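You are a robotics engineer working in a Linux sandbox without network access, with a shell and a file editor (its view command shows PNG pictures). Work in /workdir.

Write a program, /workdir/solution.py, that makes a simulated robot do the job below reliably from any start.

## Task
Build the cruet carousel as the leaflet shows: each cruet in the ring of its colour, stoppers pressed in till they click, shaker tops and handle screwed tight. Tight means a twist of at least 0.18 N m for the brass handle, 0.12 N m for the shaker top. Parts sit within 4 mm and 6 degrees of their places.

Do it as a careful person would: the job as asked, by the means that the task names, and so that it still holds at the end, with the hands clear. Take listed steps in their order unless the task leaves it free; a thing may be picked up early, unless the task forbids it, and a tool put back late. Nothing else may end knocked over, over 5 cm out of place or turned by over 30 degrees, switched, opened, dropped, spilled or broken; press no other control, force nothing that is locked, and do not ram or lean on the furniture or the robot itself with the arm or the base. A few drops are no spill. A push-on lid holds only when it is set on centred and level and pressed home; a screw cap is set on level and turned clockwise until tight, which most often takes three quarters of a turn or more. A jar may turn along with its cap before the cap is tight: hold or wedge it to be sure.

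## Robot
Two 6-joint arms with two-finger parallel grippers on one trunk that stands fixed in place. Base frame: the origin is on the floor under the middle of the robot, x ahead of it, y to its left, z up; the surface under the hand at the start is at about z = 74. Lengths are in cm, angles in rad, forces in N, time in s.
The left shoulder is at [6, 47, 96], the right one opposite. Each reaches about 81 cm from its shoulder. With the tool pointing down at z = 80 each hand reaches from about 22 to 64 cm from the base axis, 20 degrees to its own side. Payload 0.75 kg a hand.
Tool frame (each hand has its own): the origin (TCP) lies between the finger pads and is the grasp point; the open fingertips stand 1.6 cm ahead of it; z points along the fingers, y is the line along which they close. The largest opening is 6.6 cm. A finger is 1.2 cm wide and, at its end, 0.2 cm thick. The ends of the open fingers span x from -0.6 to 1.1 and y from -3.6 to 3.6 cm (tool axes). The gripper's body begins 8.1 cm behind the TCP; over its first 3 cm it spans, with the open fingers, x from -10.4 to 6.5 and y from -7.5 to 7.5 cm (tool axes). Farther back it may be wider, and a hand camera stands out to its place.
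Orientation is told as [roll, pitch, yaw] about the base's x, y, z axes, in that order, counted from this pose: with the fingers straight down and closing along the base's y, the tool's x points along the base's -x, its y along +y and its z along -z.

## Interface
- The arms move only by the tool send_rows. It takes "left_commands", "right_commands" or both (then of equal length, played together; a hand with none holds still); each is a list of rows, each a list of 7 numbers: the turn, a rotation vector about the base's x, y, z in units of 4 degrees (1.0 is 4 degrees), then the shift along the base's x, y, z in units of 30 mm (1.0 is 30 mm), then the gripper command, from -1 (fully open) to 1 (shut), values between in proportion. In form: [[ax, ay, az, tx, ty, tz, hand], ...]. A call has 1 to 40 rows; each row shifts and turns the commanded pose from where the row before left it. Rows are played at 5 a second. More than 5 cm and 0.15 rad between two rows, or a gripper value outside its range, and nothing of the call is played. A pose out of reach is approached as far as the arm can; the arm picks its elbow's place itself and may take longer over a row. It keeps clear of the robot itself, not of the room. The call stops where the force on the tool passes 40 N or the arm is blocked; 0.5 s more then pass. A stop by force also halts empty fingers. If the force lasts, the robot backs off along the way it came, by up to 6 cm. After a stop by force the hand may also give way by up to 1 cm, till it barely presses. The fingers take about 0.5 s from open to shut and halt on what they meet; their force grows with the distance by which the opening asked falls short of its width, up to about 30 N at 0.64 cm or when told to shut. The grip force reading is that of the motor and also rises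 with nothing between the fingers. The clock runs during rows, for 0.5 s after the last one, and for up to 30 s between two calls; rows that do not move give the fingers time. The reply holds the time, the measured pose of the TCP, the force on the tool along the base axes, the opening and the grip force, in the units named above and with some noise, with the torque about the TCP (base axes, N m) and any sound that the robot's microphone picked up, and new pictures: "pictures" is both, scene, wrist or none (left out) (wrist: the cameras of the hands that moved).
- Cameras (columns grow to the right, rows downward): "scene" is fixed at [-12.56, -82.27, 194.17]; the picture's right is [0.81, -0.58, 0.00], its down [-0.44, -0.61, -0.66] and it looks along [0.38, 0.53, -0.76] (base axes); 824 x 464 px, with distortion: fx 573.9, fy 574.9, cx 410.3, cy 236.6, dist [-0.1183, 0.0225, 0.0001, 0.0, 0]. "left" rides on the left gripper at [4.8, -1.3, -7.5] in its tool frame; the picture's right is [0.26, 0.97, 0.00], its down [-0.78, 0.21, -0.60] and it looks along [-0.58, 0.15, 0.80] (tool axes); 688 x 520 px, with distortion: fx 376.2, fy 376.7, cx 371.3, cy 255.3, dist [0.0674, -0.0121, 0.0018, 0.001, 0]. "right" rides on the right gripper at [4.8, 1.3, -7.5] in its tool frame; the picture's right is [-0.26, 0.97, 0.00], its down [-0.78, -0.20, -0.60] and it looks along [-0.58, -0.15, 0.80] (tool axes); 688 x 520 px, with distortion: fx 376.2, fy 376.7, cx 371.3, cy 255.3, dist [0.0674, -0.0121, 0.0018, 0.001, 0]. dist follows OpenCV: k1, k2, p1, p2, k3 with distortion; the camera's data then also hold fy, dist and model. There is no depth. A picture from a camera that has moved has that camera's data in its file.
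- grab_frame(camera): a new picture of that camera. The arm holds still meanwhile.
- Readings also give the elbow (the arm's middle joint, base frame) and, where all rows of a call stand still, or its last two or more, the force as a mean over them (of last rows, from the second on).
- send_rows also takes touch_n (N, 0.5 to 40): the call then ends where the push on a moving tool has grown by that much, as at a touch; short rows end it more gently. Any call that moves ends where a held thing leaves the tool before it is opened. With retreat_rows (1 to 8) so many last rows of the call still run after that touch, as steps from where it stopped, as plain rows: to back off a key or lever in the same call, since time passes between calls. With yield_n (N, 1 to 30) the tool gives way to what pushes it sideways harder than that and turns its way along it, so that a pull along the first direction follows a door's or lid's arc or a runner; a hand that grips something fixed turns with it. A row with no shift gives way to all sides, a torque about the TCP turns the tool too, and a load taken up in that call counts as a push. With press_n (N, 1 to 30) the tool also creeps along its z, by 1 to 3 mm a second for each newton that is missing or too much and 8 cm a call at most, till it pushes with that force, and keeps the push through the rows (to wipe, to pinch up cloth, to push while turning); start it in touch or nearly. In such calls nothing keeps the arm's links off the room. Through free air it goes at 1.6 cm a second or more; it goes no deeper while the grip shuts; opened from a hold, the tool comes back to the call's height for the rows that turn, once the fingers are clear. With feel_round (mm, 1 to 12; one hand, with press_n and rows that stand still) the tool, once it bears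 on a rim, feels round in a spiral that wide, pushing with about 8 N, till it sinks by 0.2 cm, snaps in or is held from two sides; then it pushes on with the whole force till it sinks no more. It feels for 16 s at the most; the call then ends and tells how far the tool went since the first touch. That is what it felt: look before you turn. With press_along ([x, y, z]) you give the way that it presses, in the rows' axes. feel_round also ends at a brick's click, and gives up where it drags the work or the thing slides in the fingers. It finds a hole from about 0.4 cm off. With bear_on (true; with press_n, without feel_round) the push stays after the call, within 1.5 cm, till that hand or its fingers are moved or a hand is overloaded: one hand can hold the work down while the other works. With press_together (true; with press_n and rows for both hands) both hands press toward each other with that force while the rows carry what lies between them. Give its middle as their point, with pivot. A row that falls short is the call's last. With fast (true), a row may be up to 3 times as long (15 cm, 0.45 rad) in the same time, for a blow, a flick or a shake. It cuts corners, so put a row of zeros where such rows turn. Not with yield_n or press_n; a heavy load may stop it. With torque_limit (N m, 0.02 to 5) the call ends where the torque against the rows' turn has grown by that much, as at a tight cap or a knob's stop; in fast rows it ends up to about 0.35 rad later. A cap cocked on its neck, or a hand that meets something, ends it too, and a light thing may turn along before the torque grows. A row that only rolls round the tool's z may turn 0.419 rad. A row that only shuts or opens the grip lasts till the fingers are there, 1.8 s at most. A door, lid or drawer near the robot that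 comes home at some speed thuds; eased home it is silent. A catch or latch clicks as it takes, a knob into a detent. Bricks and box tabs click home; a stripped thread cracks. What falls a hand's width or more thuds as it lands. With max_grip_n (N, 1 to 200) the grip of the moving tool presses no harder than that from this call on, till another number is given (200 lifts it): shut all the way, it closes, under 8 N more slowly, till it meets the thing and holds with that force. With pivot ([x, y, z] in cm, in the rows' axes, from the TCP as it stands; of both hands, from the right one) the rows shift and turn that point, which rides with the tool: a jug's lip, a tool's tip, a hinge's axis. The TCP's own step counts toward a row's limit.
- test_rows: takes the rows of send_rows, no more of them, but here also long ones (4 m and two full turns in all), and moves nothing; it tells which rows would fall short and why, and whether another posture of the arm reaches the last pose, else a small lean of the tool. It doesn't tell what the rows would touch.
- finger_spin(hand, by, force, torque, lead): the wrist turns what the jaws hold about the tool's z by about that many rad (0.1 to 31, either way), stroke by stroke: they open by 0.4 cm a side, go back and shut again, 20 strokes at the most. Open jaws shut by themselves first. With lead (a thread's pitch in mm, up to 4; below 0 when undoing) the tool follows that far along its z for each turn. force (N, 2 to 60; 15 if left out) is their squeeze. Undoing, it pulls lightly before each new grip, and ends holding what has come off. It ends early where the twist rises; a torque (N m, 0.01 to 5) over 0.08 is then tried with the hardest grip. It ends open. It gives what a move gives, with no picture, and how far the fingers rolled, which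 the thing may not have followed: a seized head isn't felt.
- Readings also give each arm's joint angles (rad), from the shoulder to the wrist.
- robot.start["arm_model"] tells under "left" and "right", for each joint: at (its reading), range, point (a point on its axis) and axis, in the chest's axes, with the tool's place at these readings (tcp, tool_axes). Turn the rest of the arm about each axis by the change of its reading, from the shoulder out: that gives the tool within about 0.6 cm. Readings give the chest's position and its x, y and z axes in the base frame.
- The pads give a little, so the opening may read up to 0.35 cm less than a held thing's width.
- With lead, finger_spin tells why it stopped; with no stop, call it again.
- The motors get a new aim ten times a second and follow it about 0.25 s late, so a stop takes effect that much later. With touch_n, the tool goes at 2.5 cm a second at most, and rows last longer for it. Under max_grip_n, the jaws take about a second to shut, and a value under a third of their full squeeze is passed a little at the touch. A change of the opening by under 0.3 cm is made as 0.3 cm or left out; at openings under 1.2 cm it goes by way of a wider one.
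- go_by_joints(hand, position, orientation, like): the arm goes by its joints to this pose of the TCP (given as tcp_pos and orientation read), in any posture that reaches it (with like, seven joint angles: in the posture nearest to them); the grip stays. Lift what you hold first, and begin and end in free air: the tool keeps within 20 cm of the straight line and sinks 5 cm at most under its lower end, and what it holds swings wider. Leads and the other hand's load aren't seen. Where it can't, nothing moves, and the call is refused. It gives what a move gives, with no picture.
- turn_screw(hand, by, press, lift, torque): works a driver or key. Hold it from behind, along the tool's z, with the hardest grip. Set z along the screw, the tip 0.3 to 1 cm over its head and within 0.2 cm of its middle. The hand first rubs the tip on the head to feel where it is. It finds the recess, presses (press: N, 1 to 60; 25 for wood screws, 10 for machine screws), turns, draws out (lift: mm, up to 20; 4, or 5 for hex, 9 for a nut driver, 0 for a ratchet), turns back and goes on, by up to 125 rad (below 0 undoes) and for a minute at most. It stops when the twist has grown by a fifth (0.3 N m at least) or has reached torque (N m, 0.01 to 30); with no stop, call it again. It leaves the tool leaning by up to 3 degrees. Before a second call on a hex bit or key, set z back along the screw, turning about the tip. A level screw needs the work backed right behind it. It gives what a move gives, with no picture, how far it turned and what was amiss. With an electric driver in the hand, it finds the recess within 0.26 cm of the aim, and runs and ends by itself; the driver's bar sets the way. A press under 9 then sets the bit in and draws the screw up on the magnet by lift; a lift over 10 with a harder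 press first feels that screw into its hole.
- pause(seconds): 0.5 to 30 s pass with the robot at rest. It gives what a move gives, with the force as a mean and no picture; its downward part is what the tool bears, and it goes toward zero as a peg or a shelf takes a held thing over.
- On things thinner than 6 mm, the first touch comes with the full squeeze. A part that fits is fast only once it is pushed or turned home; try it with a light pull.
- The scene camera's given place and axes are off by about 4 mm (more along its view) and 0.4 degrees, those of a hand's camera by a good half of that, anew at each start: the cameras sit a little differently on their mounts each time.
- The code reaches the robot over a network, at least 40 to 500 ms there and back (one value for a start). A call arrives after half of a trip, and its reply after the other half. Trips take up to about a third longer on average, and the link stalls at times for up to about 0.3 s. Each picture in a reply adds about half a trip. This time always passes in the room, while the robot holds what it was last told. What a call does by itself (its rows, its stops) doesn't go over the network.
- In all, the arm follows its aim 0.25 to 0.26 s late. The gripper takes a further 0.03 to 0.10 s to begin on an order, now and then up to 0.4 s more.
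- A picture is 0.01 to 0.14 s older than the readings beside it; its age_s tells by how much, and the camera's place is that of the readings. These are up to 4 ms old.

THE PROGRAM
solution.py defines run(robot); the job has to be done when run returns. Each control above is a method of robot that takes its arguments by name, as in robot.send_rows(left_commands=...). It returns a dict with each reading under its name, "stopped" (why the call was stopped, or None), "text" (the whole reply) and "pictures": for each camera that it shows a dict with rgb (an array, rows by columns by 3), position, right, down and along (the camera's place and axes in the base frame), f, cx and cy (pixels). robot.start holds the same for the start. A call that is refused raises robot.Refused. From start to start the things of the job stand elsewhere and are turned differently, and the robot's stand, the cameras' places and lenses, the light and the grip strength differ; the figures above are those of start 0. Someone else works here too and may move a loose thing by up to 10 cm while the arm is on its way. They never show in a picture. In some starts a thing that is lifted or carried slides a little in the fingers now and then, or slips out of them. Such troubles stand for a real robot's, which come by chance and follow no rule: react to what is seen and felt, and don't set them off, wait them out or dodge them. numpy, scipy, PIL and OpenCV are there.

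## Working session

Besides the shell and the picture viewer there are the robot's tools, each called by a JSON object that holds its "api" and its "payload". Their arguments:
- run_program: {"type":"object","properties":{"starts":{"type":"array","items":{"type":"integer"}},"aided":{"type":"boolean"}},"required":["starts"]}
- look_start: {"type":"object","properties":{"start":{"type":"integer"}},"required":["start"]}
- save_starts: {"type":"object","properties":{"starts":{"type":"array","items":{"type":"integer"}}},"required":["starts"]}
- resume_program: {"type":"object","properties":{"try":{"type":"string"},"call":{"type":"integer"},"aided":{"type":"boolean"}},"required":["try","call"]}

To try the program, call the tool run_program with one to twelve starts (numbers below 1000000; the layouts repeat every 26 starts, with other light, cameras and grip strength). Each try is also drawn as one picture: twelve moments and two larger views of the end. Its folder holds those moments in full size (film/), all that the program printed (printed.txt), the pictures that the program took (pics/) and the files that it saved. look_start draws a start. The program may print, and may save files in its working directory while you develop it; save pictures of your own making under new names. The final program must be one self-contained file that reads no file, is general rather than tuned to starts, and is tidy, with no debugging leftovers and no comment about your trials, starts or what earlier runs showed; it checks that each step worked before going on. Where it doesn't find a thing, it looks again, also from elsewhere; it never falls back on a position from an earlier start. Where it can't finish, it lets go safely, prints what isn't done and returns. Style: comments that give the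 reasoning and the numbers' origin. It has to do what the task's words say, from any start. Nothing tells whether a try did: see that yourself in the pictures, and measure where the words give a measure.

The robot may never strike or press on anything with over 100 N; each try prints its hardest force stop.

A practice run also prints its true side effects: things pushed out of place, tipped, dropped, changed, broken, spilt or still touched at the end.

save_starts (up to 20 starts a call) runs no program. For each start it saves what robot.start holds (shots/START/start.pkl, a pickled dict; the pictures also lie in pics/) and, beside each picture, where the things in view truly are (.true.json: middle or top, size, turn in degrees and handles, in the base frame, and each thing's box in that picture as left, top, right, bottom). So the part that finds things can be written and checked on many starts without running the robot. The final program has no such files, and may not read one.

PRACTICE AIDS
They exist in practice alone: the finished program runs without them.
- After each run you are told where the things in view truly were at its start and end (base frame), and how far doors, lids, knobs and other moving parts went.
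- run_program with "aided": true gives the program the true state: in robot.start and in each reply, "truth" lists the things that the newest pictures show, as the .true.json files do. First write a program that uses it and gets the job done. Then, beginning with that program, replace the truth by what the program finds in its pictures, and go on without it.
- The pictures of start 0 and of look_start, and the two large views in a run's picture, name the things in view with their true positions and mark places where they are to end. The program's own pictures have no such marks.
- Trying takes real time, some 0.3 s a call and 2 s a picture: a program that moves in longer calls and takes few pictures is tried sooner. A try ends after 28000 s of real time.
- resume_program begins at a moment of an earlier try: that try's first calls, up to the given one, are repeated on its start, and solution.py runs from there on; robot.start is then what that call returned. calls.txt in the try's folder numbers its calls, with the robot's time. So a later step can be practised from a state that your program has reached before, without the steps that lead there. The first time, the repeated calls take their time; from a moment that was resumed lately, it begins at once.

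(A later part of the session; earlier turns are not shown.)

View /workdir/v/a.png

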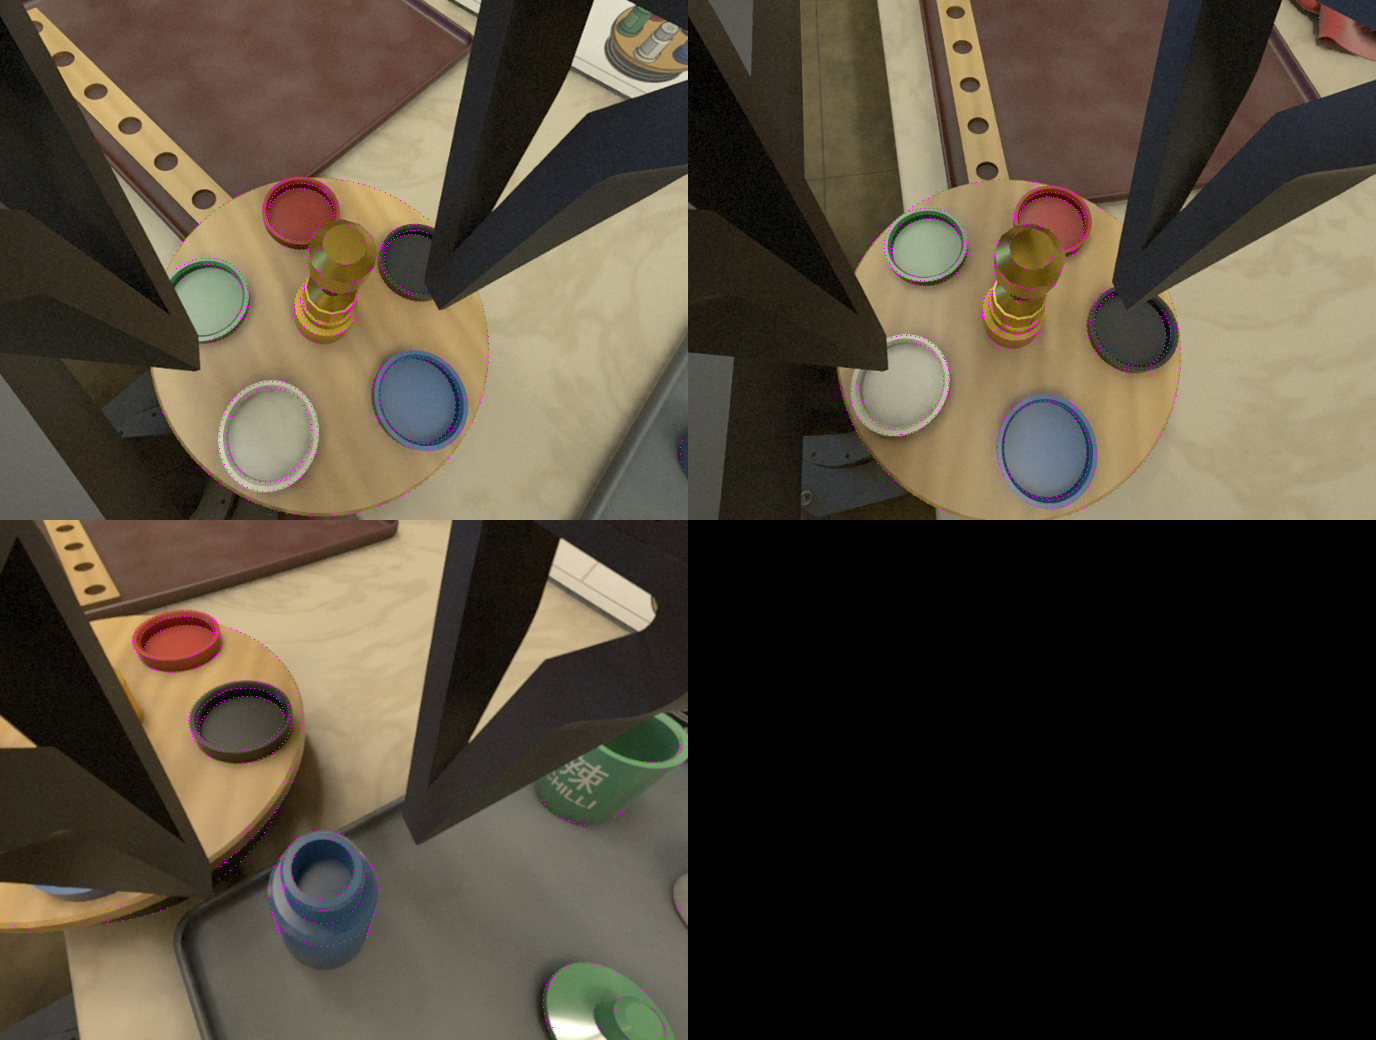

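```bash
cd /workdir/runs; for s in 1 3 24; do sed -n '/STEP 12/,/STEP 13/p' 025_start$s/log.txt | grep -E "bear|measure|!!" | sed -E 's/ +/ /g; s/\.bear . miss //; s/stopped in row ([0-9]+) \(.* hand\): (.{14}).*/stop \1 \2/; s/\[ /[/g; s/^ //' | cut -d' ' -f1,3- | awk '/n 1 /{printf "%s(%s) ", $NF, $(NF-2); next} {print ""; printf "%s | ", $0}' | tail -11 | cut -c1-230; echo; done
```

```text
379 !! stop 5 the torque gre | 
379 [0.2 -0.4 1.2] F [1.2 -0.7 1.4] n 57 f 2 w 2.49 tw -0.044 | -0.005(2.49) 0.023(2.49) 0.031(2.49) 0.051(2.49) 0.015(2.49) 
386 [0.2 -0.3 -0.8] F [2.6 -5.4 11.1] n 52 f 2 w 2.49 tw 0.030 | 
390 .measure handle True off [0.6 -0.2 1. ] tilt 0.3 | 
395 !! stop 4 the torque gre | 
395 [0. 0.9 1.2] F [0.5 -2.3 2.2] n 57 f 2 w 2.49 tw -0.016 | 0.016(2.49) 0.024(2.49) 0.023(2.49) -0.000(2.49) 0.037(2.49) 
402 [0.2 -0.6 -4.4] F [3.2 -7.9 3.6] n 52 f 2 w 2.49 tw 0.281 | 
406 .measure handle True off [0.4 -0.4 0.4] tilt 0.3 | 
411 !! stop 3 the torque gre | 
411 [0.1 0.3 1.2] F [1.6 -2.3 2.1] n 57 f 2 w 2.49 tw 0.013 | 0.349(2.49) 0.296(2.49) 0.481(2.49) 
418 .measure handle True off [0.2 -0.2 0.5] tilt 0.1 | 

344 [1. -0.4 1. ] F [6.4 -7.9 6.3] n 57 f 2 w 2.51 tw -0.036 | 0.020(2.51) 0.025(2.48) 0.101(2.48) 0.028(2.48) 0.009(2.48) 
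351 [0.5 -0.4 -0.4] F [1.2 -0.2 1.9] n 52 f 2 w 2.51 tw 0.025 | 
355 .measure handle True off [0.4 0.1 1.3] tilt 0.1 | 
360 !! stop 8 the torque gre | 
360 [1. 0.5 1.1] F [6.4 -7.4 5.6] n 57 f 2 w 2.51 tw -0.037 | 0.022(2.51) 0.046(2.51) 0.016(2.51) 0.033(2.51) 0.018(2.51) 
367 !! stop 9 the held thing | 
367 [12.3 1.9 0.2] F [5.6 -5.8 0.6] n 49 f 2 w 0.00 tw -0.020 | 0.109(0.00) 0.183(0.00) 0.143(0.00) 
374 .measure handle True off [0. -0. 0.2] tilt 0.2 | 
379 !! stop 3 the torque gre | 
379 [0.9 0.2 1.1] F [6.3 -8.5 4.5] n 57 f 2 w 2.48 tw -0.025 | 0.401(2.48) 0.372(2.51) 
385 .measure handle True off [0.3 -0.1 0.4] tilt 0.2 | 

353 [0.5 -0.1 0.2] F [7.9 -11. 6. ] n 57 f 2 w 2.49 tw 0.062 | 
357 .measure handle True off [0.5 -0.3 1.7] tilt 0.4 | 
362 !! stop 3 the torque gre | 
362 [0.5 -0.3 1.4] F [-1.2 1.1 -0.5] n 57 f 2 w 2.49 tw -0.011 | 0.066(2.49) 0.018(2.49) 0.016(2.49) 0.058(2.49) 0.076(2.49) 
369 [0.3 -0.3 -0.7] F [6.8 -9.9 7.7] n 52 f 2 w 2.49 tw 0.058 | 
373 .measure handle True off [0.3 -0.1 0.9] tilt 0.2 | 
378 !! stop 7 the torque gre | 
378 [0.3 -0.9 1.3] F [3.1 -6.8 3.7] n 57 f 2 w 2.49 tw -0.031 | 0.042(2.49) 0.017(2.49) 0.069(2.49) 0.058(2.49) 0.062(2.49) 
385 !! stop 7 the torque gre | 
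385 [0.6 -0.6 -0.2] F [-2. 2.3 0. ] n 50 f 2 w 2.49 tw -0.113 | 0.142(2.49) 0.345(2.49) 0.427(2.49) 
392 .measure handle True off [0.2 -0.1 -0.2] tilt 0.2 | 
```

```bash
cd /workdir/dev; python v.py 0 025.3:355,374; grep -E "^ 3(55|74|85) " ../runs/025_start3/log.txt | cut -c1-150
```

```text
 355  682.2    fit foot 0.22 plat 0.41 coll 0.40 hand 0.23 [0.  0.1 0.2]
 355  682.2    fit hand 0.47 [0.4 0.1 0.7]
 355  682.2  .measure handle True off [0.4 0.1 1.3] tilt 0.1
 374  729.1    fit foot 0.24 plat 0.15 coll 0.17 hand 0.13 [-0.1  0.2 -0. ]
 374  729.1    fit foot 0.27 plat 0.41 coll 0.25 hand 0.40 [-0.4  0.   0.6]
 374  729.1    fit hand 0.50 [ 0. -0.  0.]
 374  729.1  .measure handle True off [ 0.  -0.   0.2] tilt 0.2
 385  753.5    fit foot 0.30 plat 0.35 coll 0.50 hand 0.41 [ 0.4 -0.1  0.6]
 385  753.5    fit hand 0.47 [ 0.3 -0.1  0.2]
 385  753.5  .measure handle True off [ 0.3 -0.1  0.4] tilt 0.2
```

View /workdir/v/a.png

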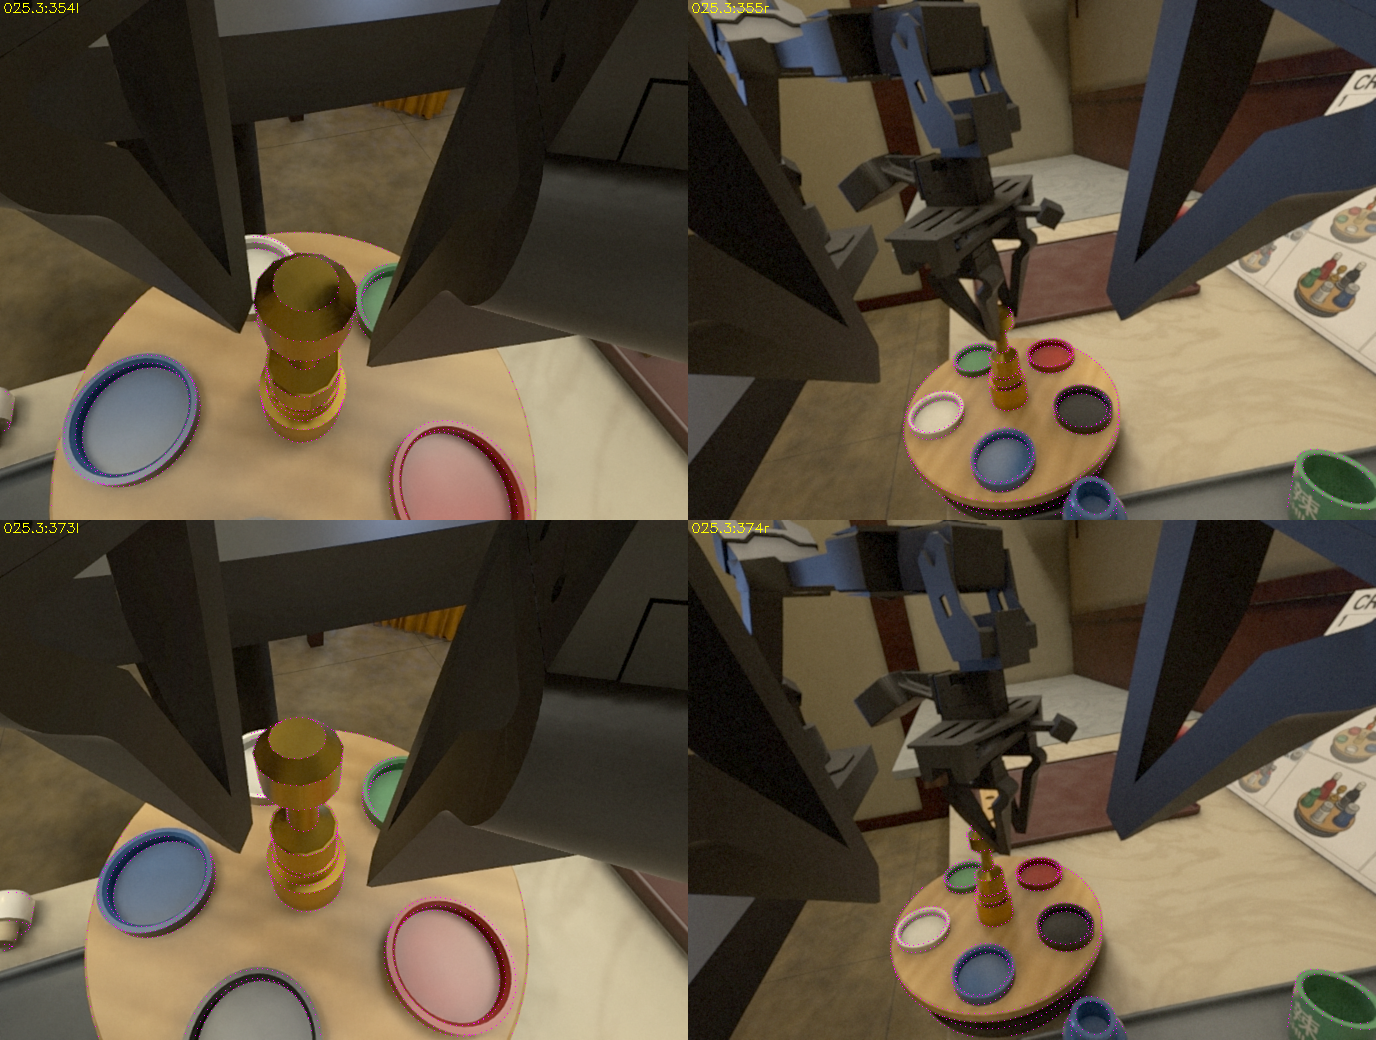

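```bash
cd /workdir; wc -l src/*; ls dev | head -100
```

```text
   155 src/a_kin.py
   147 src/b_view.py
    95 src/c_calib.py
   325 src/d_shape.py
    60 src/e_parts.py
   258 src/f_find.py
   283 src/g_arm.py
   120 src/h_plan.py
   157 src/i_work.py
   169 src/j_scout.py
   127 src/k_carousel.py
   202 src/l_hands.py
   195 src/m_turn.py
   145 src/z_run.py
  2438 total
ba0.py
build.sh
cache1.pkl
cache24.pkl
cal0.pkl
cal0b.pkl
cal3.pkl
cal9.pkl
cam0.py
dev.sh
devrun.py
ed.py
err0.py
err1.py
ex1.py
ex10.py
ex11.py
ex12.py
ex13.py
ex14.py
ex15.py
ex16.py
ex17.py
ex2.py
ex3.py
ex4.py
ex5.py
ex6.py
ex7.py
ex8.py
ex9.py
ex_lib.py
exlib.py
go.sh
heat.py
kin0.py
lib.py
mkcache.py
mont.py
prof.py
sf.py
src_old1
src_old2
stiff.py
stop
t1.py
t10.py
t11.py
t12.py
t13.py
t14.py
t15.py
t16.py
t17.py
t18.py
t19.py
t2.py
t20.py
t21.py
t22.py
t23.py
t24.py
t25.py
t26.py
t27.py
t28.py
t29.py
t3.py
t30.py
t31.py
t32.py
t33.py
t34.py
t4.py
t5.py
t6.py
t7.py
t8.py
t9.py
tools.py
tr.py
tr0b.pkl
u1.py
u2.py
u3.py
u4.py
u5.py
v.py
w1.py
w2.py
w3.pkl
w3.py
w4.pkl
w4.py
w5.py
wrap.py
zz.py
```

```bash
cd /workdir; cat src/a_kin.py src/b_view.py src/c_calib.py
```

```text
import itertools
import math

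import cv2
import numpy as np
from scipy import sparse
from scipy.optimize import linear_sum_assignment
from scipy.spatial import ConvexHull, cKDTree
from scipy.spatial.transform import Rotation

X_AXIS, Y_AXIS, UP = np.eye(3)
TOOL_DOWN = np.diag([-1.0, 1.0, -1.0])  # tool axes at roll = pitch = yaw = 0


def turn(vector):
    """Rotation matrix of a rotation vector."""
    return cv2.Rodrigues(np.asarray(vector, float))[0]


def turn_of(matrix):
    """Rotation vector of a rotation matrix."""
    return Rotation.from_matrix(matrix).as_rotvec()


def skew(v):
    """Cross-product matrices of an array of vectors."""
    m = np.zeros(v.shape[:-1] + (3, 3))
    m[..., 0, 1], m[..., 0, 2], m[..., 1, 2] = -v[..., 2], v[..., 1], -v[..., 0]
    return m - np.swapaxes(m, -1, -2)


def unit(v):
    return v / np.maximum(np.linalg.norm(v, axis=-1, keepdims=True), 1e-9)


def wrap(angle):
    return (angle + math.pi) % (2 * math.pi) - math.pi


def heading(angle):
    return np.array([math.cos(angle), math.sin(angle), 0.0])


def attitude(yaw, lean=0.0):
    """Tool axes with the fingers leaning from the vertical towards the heading yaw.

    The line along which the fingers close stays level, so an upright part is gripped square.
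    """
    return turn(UP * yaw) @ turn([0.0, -lean, 0.0]) @ TOOL_DOWN


class Pose:
    """A place p (cm) and axes R (columns)."""

    def __init__(self, p, R=None):
        self.p = np.array(p, float)
        self.R = np.eye(3) if R is None else np.array(R, float)

    def __matmul__(self, other):
        return Pose(self.p + self.R @ other.p, self.R @ other.R)

    def inverse(self):
        return Pose(-self.R.T @ self.p, self.R.T)

    def apply(self, points):
        return np.asarray(points) @ self.R.T + self.p

    def local(self, points):
        return (np.asarray(points) - self.p) @ self.R

    def shifted(self, by):
        return Pose(self.p + by, self.R)

    def moved(self, twist):
        """Shifted by twist[:3] and turned about its own origin by twist[3:] (base axes)."""
        return Pose(self.p + twist[:3], turn(twist[3:]) @ self.R)

    def twist_to(self, other):
        return np.r_[other.p - self.p, turn_of(other.R @ self.R.T)]

    def tilt(self):
        return math.acos(min(1.0, self.R[2, 2]))


class Chain:
    """One arm's geometry, and the errors of its readings once they are calibrated.

    The errors are a constant offset in each joint, a small shift and turn of the hand camera on
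    its mount, and a small shift and tilt of the arm's base.
    """

    JOINTS = [0, 1, 3, 4, 5, 6]  # the third of the seven readings is a fixed dummy
    # Their spread before calibration (cm, rad), from the robot's description: "2 to 6 degrees" at the
    # wrist, "some millimetres" in place, and 0.2 cm and 0.2 degrees for the camera, more along its view.
    SPREAD = np.r_[[0.015] * 3, [0.05] * 3, 0.17, 0.17, 0.33, [0.003] * 3, [0.5] * 3, [0.006] * 2]

    def __init__(self, start, side):
        model = start["arm_model"][side]
        chest = Pose(start["chest position"])
        self.axes = unit(np.array(model["axis"], float)[self.JOINTS])
        self.points = chest.apply(np.array(model["point"], float)[self.JOINTS])
        self.tool = Pose(chest.apply(model["tcp"]), Rotation.from_matrix(np.array(model["tool_axes"]).T).as_matrix())
        self.limits = np.array(model["range"])[self.JOINTS]
        # Refer everything to the posture with all joints at zero: the arm straight up.
        self.tool, self.axes, self.points = self.frames(-np.array(model["at"])[self.JOINTS])
        self.shoulder = self.points[1]
        self.errors = np.zeros(len(self.SPREAD))
        self.white = np.full(3, 255.0)  # what its camera reads for a white surface

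    def frames(self, q):
        """The tool's pose and each joint's axis and point at the joint angles q."""
        at = Pose(np.zeros(3))
        axes, points = [], []
        for axis, point, angle in zip(self.axes, self.points, q):
            axes.append(at.R @ axis)
            points.append(at.apply(point))
            R = turn(axis * angle)
            at = at @ Pose(point - R @ point, R)
        return at @ self.tool, np.array(axes), np.array(points)

    def jacobian(self, q, point=None):
        tool, axes, points = self.frames(q)
        return np.r_[np.cross(axes, (tool.p if point is None else point) - points).T, axes.T]

    def solve(self, pose):
        """Joint angles (elbow up, wrist bent down) for a tool pose; None if out of reach."""
        upper, fore = self.points[2] - self.shoulder, self.points[4] - self.points[2]
        a, b = np.linalg.norm(upper), np.linalg.norm(fore)
        w = pose.p - pose.R[:, 2] * np.linalg.norm(self.tool.p - self.points[4]) - self.shoulder
        d = np.linalg.norm(w)
        if not 12.0 < d < a + b:
            return None
        crank = math.atan2(upper[0], upper[2])
        bend = math.acos((d * d - a * a - b * b) / (2 * a * b))
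        swing = math.atan2(w[1], w[0])
        lift = math.atan2(math.hypot(w[0], w[1]), w[2]) - math.atan2(b * math.sin(bend), a + b * math.cos(bend))
        M = (turn(UP * swing) @ turn([0.0, lift + bend, 0.0])).T @ pose.R
        q = np.array([swing, lift - crank, bend + crank, math.atan2(M[1, 2], M[0, 2]),
                      math.acos(np.clip(M[2, 2], -1, 1)), math.atan2(M[2, 1], -M[2, 0])])
        q *= np.round(self.axes.sum(axis=1))  # the left arm counts some joints the other way
        for _ in range(2):  # the model's axes are not exactly square: polish
            q = q + np.linalg.lstsq(self.jacobian(q), self.frames(q)[0].twist_to(pose), rcond=1e-4)[0]
        return q

    def base(self):
        """The rigid motion that takes the arm from where it should stand to where it does."""
        R = turn([*self.errors[15:17], 0.0])
        return Pose(self.errors[12:15] + self.shoulder - R @ self.shoulder, R)

    def true_pose(self, q):
        return self.base() @ self.frames(q + self.errors[:6])[0]

    def correction(self, q):
        """The rigid motion that takes the hand from where it is read to where it is."""
        return self.true_pose(q) @ self.frames(q)[0].inverse()


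class Block:
    """A convex piece of the hand, lofted through rectangles (x0, x1, y0, y1, z)."""

    def __init__(self, spacing, *slices):
        corners = [(x, y, z) for x0, x1, y0, y1, z in slices for x in (x0, x1) for y in (y0, y1)]
        self.planes = np.unique(ConvexHull(corners).equations.round(5), axis=0)
        points = []
        for a, b in zip(np.array(slices), np.array(slices[1:])):
            for x0, x1, y0, y1, z in np.linspace(a, b, int(abs(b[4] - a[4]) / spacing) + 2):
                xs, ys = (np.linspace(u, v, int((v - u) / spacing) + 2) for u, v in ((x0, x1), (y0, y1)))
                points += [(x, y, z) for x in xs for y in ys if x in (x0, x1) or y in (y0, y1) or z == slices[0][4]]
        self.points = np.array(points)


# The hand in tool axes (cm). A finger's y counts outward from its pad: a blade that widens from
# the tip, then its thick root. Finger sizes are read off the hand camera's pictures; those of the
# palm, the camera's stalk and the housing opposite to it are from the robot's description.
PAD_X, TIP_Z = 0.35, 1.6
FINGER = [Block(0.6, (-0.25, 0.95, 0.0, 0.2, TIP_Z), (-1.7, 2.7, 0.2, 2.0, -4.8)),
          Block(1.2, (-1.7, 2.7, 0.3, 2.2, -4.8), (-2.3, 3.2, 0.4, 2.2, -5.5), (-2.3, 3.2, 0.4, 2.2, -6.4),
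                (-1.8, 1.8, 0.4, 2.2, -8.1))]
BODY = [Block(1.6, (-2.8, 2.8, -7.5, 7.5, -8.1), (-3.5, 3.5, -7.5, 7.5, -11.5)),
        Block(2.5, (-3.5, 3.5, -3.5, 3.5, -11.5), (-3.5, 3.5, -3.5, 3.5, -23.0)),
        Block(1.2, (2.5, 6.5, -2.8, 2.8, -6.6), (2.5, 6.5, -2.8, 2.8, -10.5)),
        Block(1.8, (-10.4, -2.8, -2.8, 2.8, -10.0), (-10.4, -2.8, -2.8, 2.8, -16.0))]


def finger_hulls(opening):
    return [np.c_[block.planes[:, :3] * [1.0, sign, 1.0], block.planes[:, 3] - block.planes[:, 1] * opening / 2]
            for sign in (1.0, -1.0) for block in FINGER]


def hand_hulls(opening):
    return finger_hulls(opening) + [block.planes for block in BODY]


def finger_points(opening):
    one = np.concatenate([block.points for block in FINGER]) + [0.0, opening / 2, 0.0]
    return np.r_[one, one * [1.0, -1.0, 1.0]]


BODY_POINTS = np.concatenate([block.points for block in BODY])


def hull_blocks(planes, points, eye, margin):
    """Whether the sight lines from points to eye pass through the hull, grown by margin."""
    a = points @ planes[:, :3].T + planes[:, 3] - margin
    b = eye @ planes[:, :3].T + planes[:, 3] - margin
    with np.errstate(divide="ignore", invalid="ignore"):
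        t = a / (a - b)
    enter = np.where(a > 0, np.where(b > 0, 2.0, t), 0.0).max(axis=1)
    leave = np.where((a <= 0) & (b > 0), t, 1.0).min(axis=1)
    return enter < leave


class View:
    """A picture with its camera; the camera's pose follows the arm's calibration."""

    def __init__(self, picture, chain, q, tool, opening):
        self.rgb = np.ascontiguousarray(picture["rgb"][:, :, :3])
        axes = np.array([picture["right"], picture["down"], picture["along"]], float).T
        self.read = Pose(picture["position"], Rotation.from_matrix(axes).as_matrix())
        self.focal = np.array([picture["f"], picture.get("fy", picture["f"])], float)
        self.centre = np.array([picture["cx"], picture["cy"]], float)
        self.dist = np.array(picture.get("dist", np.zeros(5)), float)
        self.chain, self.q, self.read_tool, self.opening = chain, q, tool, opening
        self.size = np.array(self.rgb.shape[1::-1])
        self.smooth = cv2.GaussianBlur(self.rgb, (0, 0), 0.8)  # against the grain
        self.other_hands = []  # (pose, hulls) of a hand that works in this view
        self._clear = None
        self.update()

    def update(self):
        fix = self.chain.correction(self.q)
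        self.tool = fix @ self.read_tool
        self.pose = fix @ self.read @ Pose(self.chain.errors[6:9], turn(self.chain.errors[9:12]))

    def shift(self, by):
        self.tool, self.pose = self.tool.shifted(by), self.pose.shifted(by)

    def by_errors(self):
        """How the camera's pose (shift, turn) changes with each of the arm's errors."""
        joints = self.chain.jacobian(self.q + self.chain.errors[:6], self.pose.p)
        base = np.block([[np.eye(3), -skew(self.pose.p - self.chain.shoulder)], [np.zeros((3, 3)), np.eye(3)]])
        return np.c_[joints, np.kron(np.eye(2), self.pose.R), base[:, :5]]

    def project(self, points):
        """Pixels of base-frame points; those behind or far beside the camera land off the picture."""
        c = self.pose.local(points)
        depth = np.maximum(c[..., 2], 1e-3)
        x, y = np.clip(c[..., 0] / depth, -1.6, 1.6), np.clip(c[..., 1] / depth, -1.6, 1.6)
        k1, k2, p1, p2 = self.dist[:4]
        r2 = x * x + y * y
        gain = 1 + r2 * (k1 + k2 * r2)
        u = x * gain + 2 * p1 * x * y + p2 * (r2 + 2 * x * x)
        v = y * gain + p1 * (r2 + 2 * y * y) + 2 * p2 * x * y
        return np.stack([u, v], -1) * self.focal + self.centre

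    def by_point(self, points):
        """Change of the pixels with the points (n x 2 x 3); the slight distortion is left out."""
        c = self.pose.local(points)
        J = np.zeros((len(c), 2, 3))
        J[:, 0, 0] = J[:, 1, 1] = 1 / c[:, 2]
        J[:, :, 2] = -c[:, :2] / c[:, 2:] ** 2
        return (J * self.focal[:, None]) @ self.pose.R.T

    def rays(self, pixels):
        K = np.array([[self.focal[0], 0, self.centre[0]], [0, self.focal[1], self.centre[1]], [0, 0, 1]])
        flat = cv2.undistortPoints(np.asarray(pixels, float).reshape(-1, 1, 2), K, self.dist).reshape(-1, 2)
        return unit(np.c_[flat, np.ones(len(flat))]) @ self.pose.R.T

    def on_level(self, pixels, z):
        d = self.rays(pixels)
        return self.pose.p + d * ((z - self.pose.p[2]) / np.minimum(d[:, 2], -1e-3))[:, None]

    def may_show(self, centre, size):
        """Whether any of a sphere lies in the field of view, near enough to be measured."""
        x, y, z = self.pose.local(centre)
        return abs(x) < z + 1.5 * size and abs(y) < 0.7 * z + 1.3 * size and math.hypot(x, y, z) < 42.0 + size

    def in_sight(self, points, margin=0.1):
        """Whether points lie in the picture and not behind the fingers."""
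        pixels = self.project(points)
        seen = ((pixels > 3) & (pixels < self.size - 4)).all(axis=1)
        hands = [(self.tool, finger_hulls(self.opening))] + self.other_hands
        for tool, hulls in hands if seen.any() else ():
            local, eye = tool.local(points[seen]), tool.local(self.pose.p)
            seen[seen] = ~np.any([hull_blocks(planes, local, eye, margin) for planes in hulls], axis=0)
        return seen

    def clear_at(self, pixels):
        """Like in_sight, but quick and coarse: by pixels, for things beyond the fingers."""
        if self._clear is None:
            grid = np.mgrid[0:self.size[1]:4, 0:self.size[0]:4][::-1].transpose(1, 2, 0)
            seen = self.in_sight(self.pose.p + 30.0 * self.rays(grid + 0.0), 0.2)
            self._clear = cv2.erode(seen.reshape(grid.shape[:2]).astype(np.float32), np.ones((3, 3)))
        return cv2.remap(self._clear, pixels / 4, None, cv2.INTER_NEAREST)

    def sample(self, pixels):
        """Colours at pixels."""
        flat = pixels.reshape(-1, 2).astype(np.float32)
        rows = -(-len(flat) // 1000)  # remap takes maps of limited width only
        grid = np.resize(flat, (rows, 1000, 2))
        colours = cv2.remap(self.smooth, grid, None, cv2.INTER_LINEAR, borderMode=cv2.BORDER_REPLICATE)
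        return colours.reshape(-1, 3)[:len(flat)].reshape(pixels.shape[:-1] + (3,)).astype(np.float32)


def find_features(view):
    """SIFT features of a view that are clear of the fingers: (pixels, descriptors, spread in px)."""
    grey = cv2.cvtColor(view.rgb, cv2.COLOR_RGB2GRAY)
    grey = cv2.convertScaleAbs(grey, alpha=220.0 / max(np.percentile(grey, 99), 40.0))
    keys, marks = cv2.SIFT_create(1800, contrastThreshold=0.012).detectAndCompute(grey, None)
    if len(keys) < 20:
        return np.zeros((0, 2)), np.zeros((0, 128), np.float32), np.zeros(0)
    pixels = np.array([k.pt for k in keys]) - 0.25  # SIFT's doubled picture shifts them by a quarter pixel
    free = view.in_sight(view.pose.p + 30.0 * view.rays(pixels), 0.25)
    marks = np.sqrt(marks / np.maximum(marks.sum(axis=1, keepdims=True), 1.0))
    spread = 0.5 * np.clip(np.array([k.size for k in keys]) / 4, 1, 4)
    return pixels[free], marks[free], spread[free]


def feature_tracks(views):
    """Features matched over three or more views: (view index, point index, pixel, spread, points)."""
    features = [find_features(view) for view in views]
    rays = [view.rays(f[0]) if len(f[0]) else None for view, f in zip(views, features)]
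    parent = {}

    def root(key):
        while parent.setdefault(key, key) != key:
            key = parent[key]
        return key

    for i, j in ((i, j) for i in range(len(views)) for j in range(i)):
        if rays[i] is None or rays[j] is None:
            continue
        likeness = features[i][1] @ features[j][1].T
        rows = np.arange(len(likeness))
        best = likeness.argmax(axis=1)
        mutual = likeness.argmax(axis=0)[best] == rows
        first = likeness[rows, best]
        likeness[rows, best] = 0
        a = rows[mutual & (1 - first < 0.6 * (1 - likeness.max(axis=1)))]  # Lowe's ratio, squared
        if len(a) < 15:
            continue
        flat = [(r @ v.pose.R) for r, v in ((rays[i][a], views[i]), (rays[j][best[a]], views[j]))]
        flat = [f[:, :2] / f[:, 2:] for f in flat]
        agree = cv2.findEssentialMat(flat[0], flat[1], np.eye(3), cv2.RANSAC, 0.999, 1.0 / views[i].focal[0])[1]
        if agree is not None and agree.sum() >= 12:
            for k in a[agree.ravel() > 0]:
                parent[root((i, k))] = root((j, best[k]))
    groups = {}
    for key in list(parent):
        groups.setdefault(root(key), []).append(key)
    seen, points = [], []
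    for group in groups.values():
        if len(group) < 3 or len({i for i, _ in group}) < len(group):
            continue
        d = np.array([rays[i][k] for i, k in group])
        eyes = np.array([views[i].pose.p for i, _ in group])
        across = np.eye(3) - d[:, :, None] * d[:, None, :]
        if np.linalg.eigvalsh(across.sum(axis=0))[0] < 0.01:
            continue
        point = np.linalg.solve(across.sum(axis=0), np.einsum("nij,nj->i", across, eyes))
        # The readings are off by up to some 6 degrees; a ray that misses by more is a wrong match.
        if 66.0 < point[2] < 110.0 and (np.sum(unit(point - eyes) * d, axis=1) > math.cos(0.13)).all():
            seen += [(i, len(points), *features[i][0][k], features[i][2][k]) for i, k in group]
            points.append(point)
    seen = np.array(seen).reshape(-1, 5)
    return seen[:, 0].astype(int), seen[:, 1].astype(int), seen[:, 2:4], seen[:, 4], np.array(points)


def feature_equations(views, chains, tracks, scale):
    """Normal equations (H, g) of the arms' errors from the tracks, with the points eliminated.

    Also returns a function that moves the points once the errors' step is known, and the share
    of the observations that fit. Misses beyond scale (in spreads) count less and less.
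    """
    which, point, pixel, spread, points = tracks
    n, each = len(which), len(Chain.SPREAD)
    miss, by_point, by_error = np.zeros((n, 2)), np.zeros((n, 2, 3)), np.zeros((n, 2, each * len(chains)))
    for i, view in enumerate(views):
        own = np.flatnonzero(which == i)
        X = points[point[own]]
        miss[own] = view.project(X) - pixel[own]
        by_point[own] = J = view.by_point(X)
        k = each * chains.index(view.chain)
        by_error[own, :, k:k + each] = np.concatenate([-J, J @ skew(X - view.pose.p)], axis=2) @ view.by_errors()
    size = np.linalg.norm(miss, axis=1) / spread
    weight = 1 / (spread ** 2 * (1 + (size / scale) ** 2))
    gather = sparse.csr_matrix((weight, (point, np.arange(n))), shape=(len(points), n))
    both = np.concatenate([by_point, by_error, miss[:, :, None]], axis=2)
    sums = (gather @ np.einsum("nia,nib->nab", by_point, both).reshape(n, -1)).reshape(len(points), 3, -1)
    solved = np.linalg.solve(sums[:, :, :3] + 1e-4 * np.eye(3), sums[:, :, 3:])
    rest = both[:, :, 3:].reshape(2 * n, -1)
    system = rest.T @ (rest * np.repeat(weight, 2)[:, None]) - np.einsum("pia,pib->ab", sums[:, :, 3:], solved)

    def follow(step):
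        points[:] -= solved @ np.r_[step, 1.0]

    return system[:-1, :-1], system[:-1, -1], follow, float(np.mean(size < 3))
```

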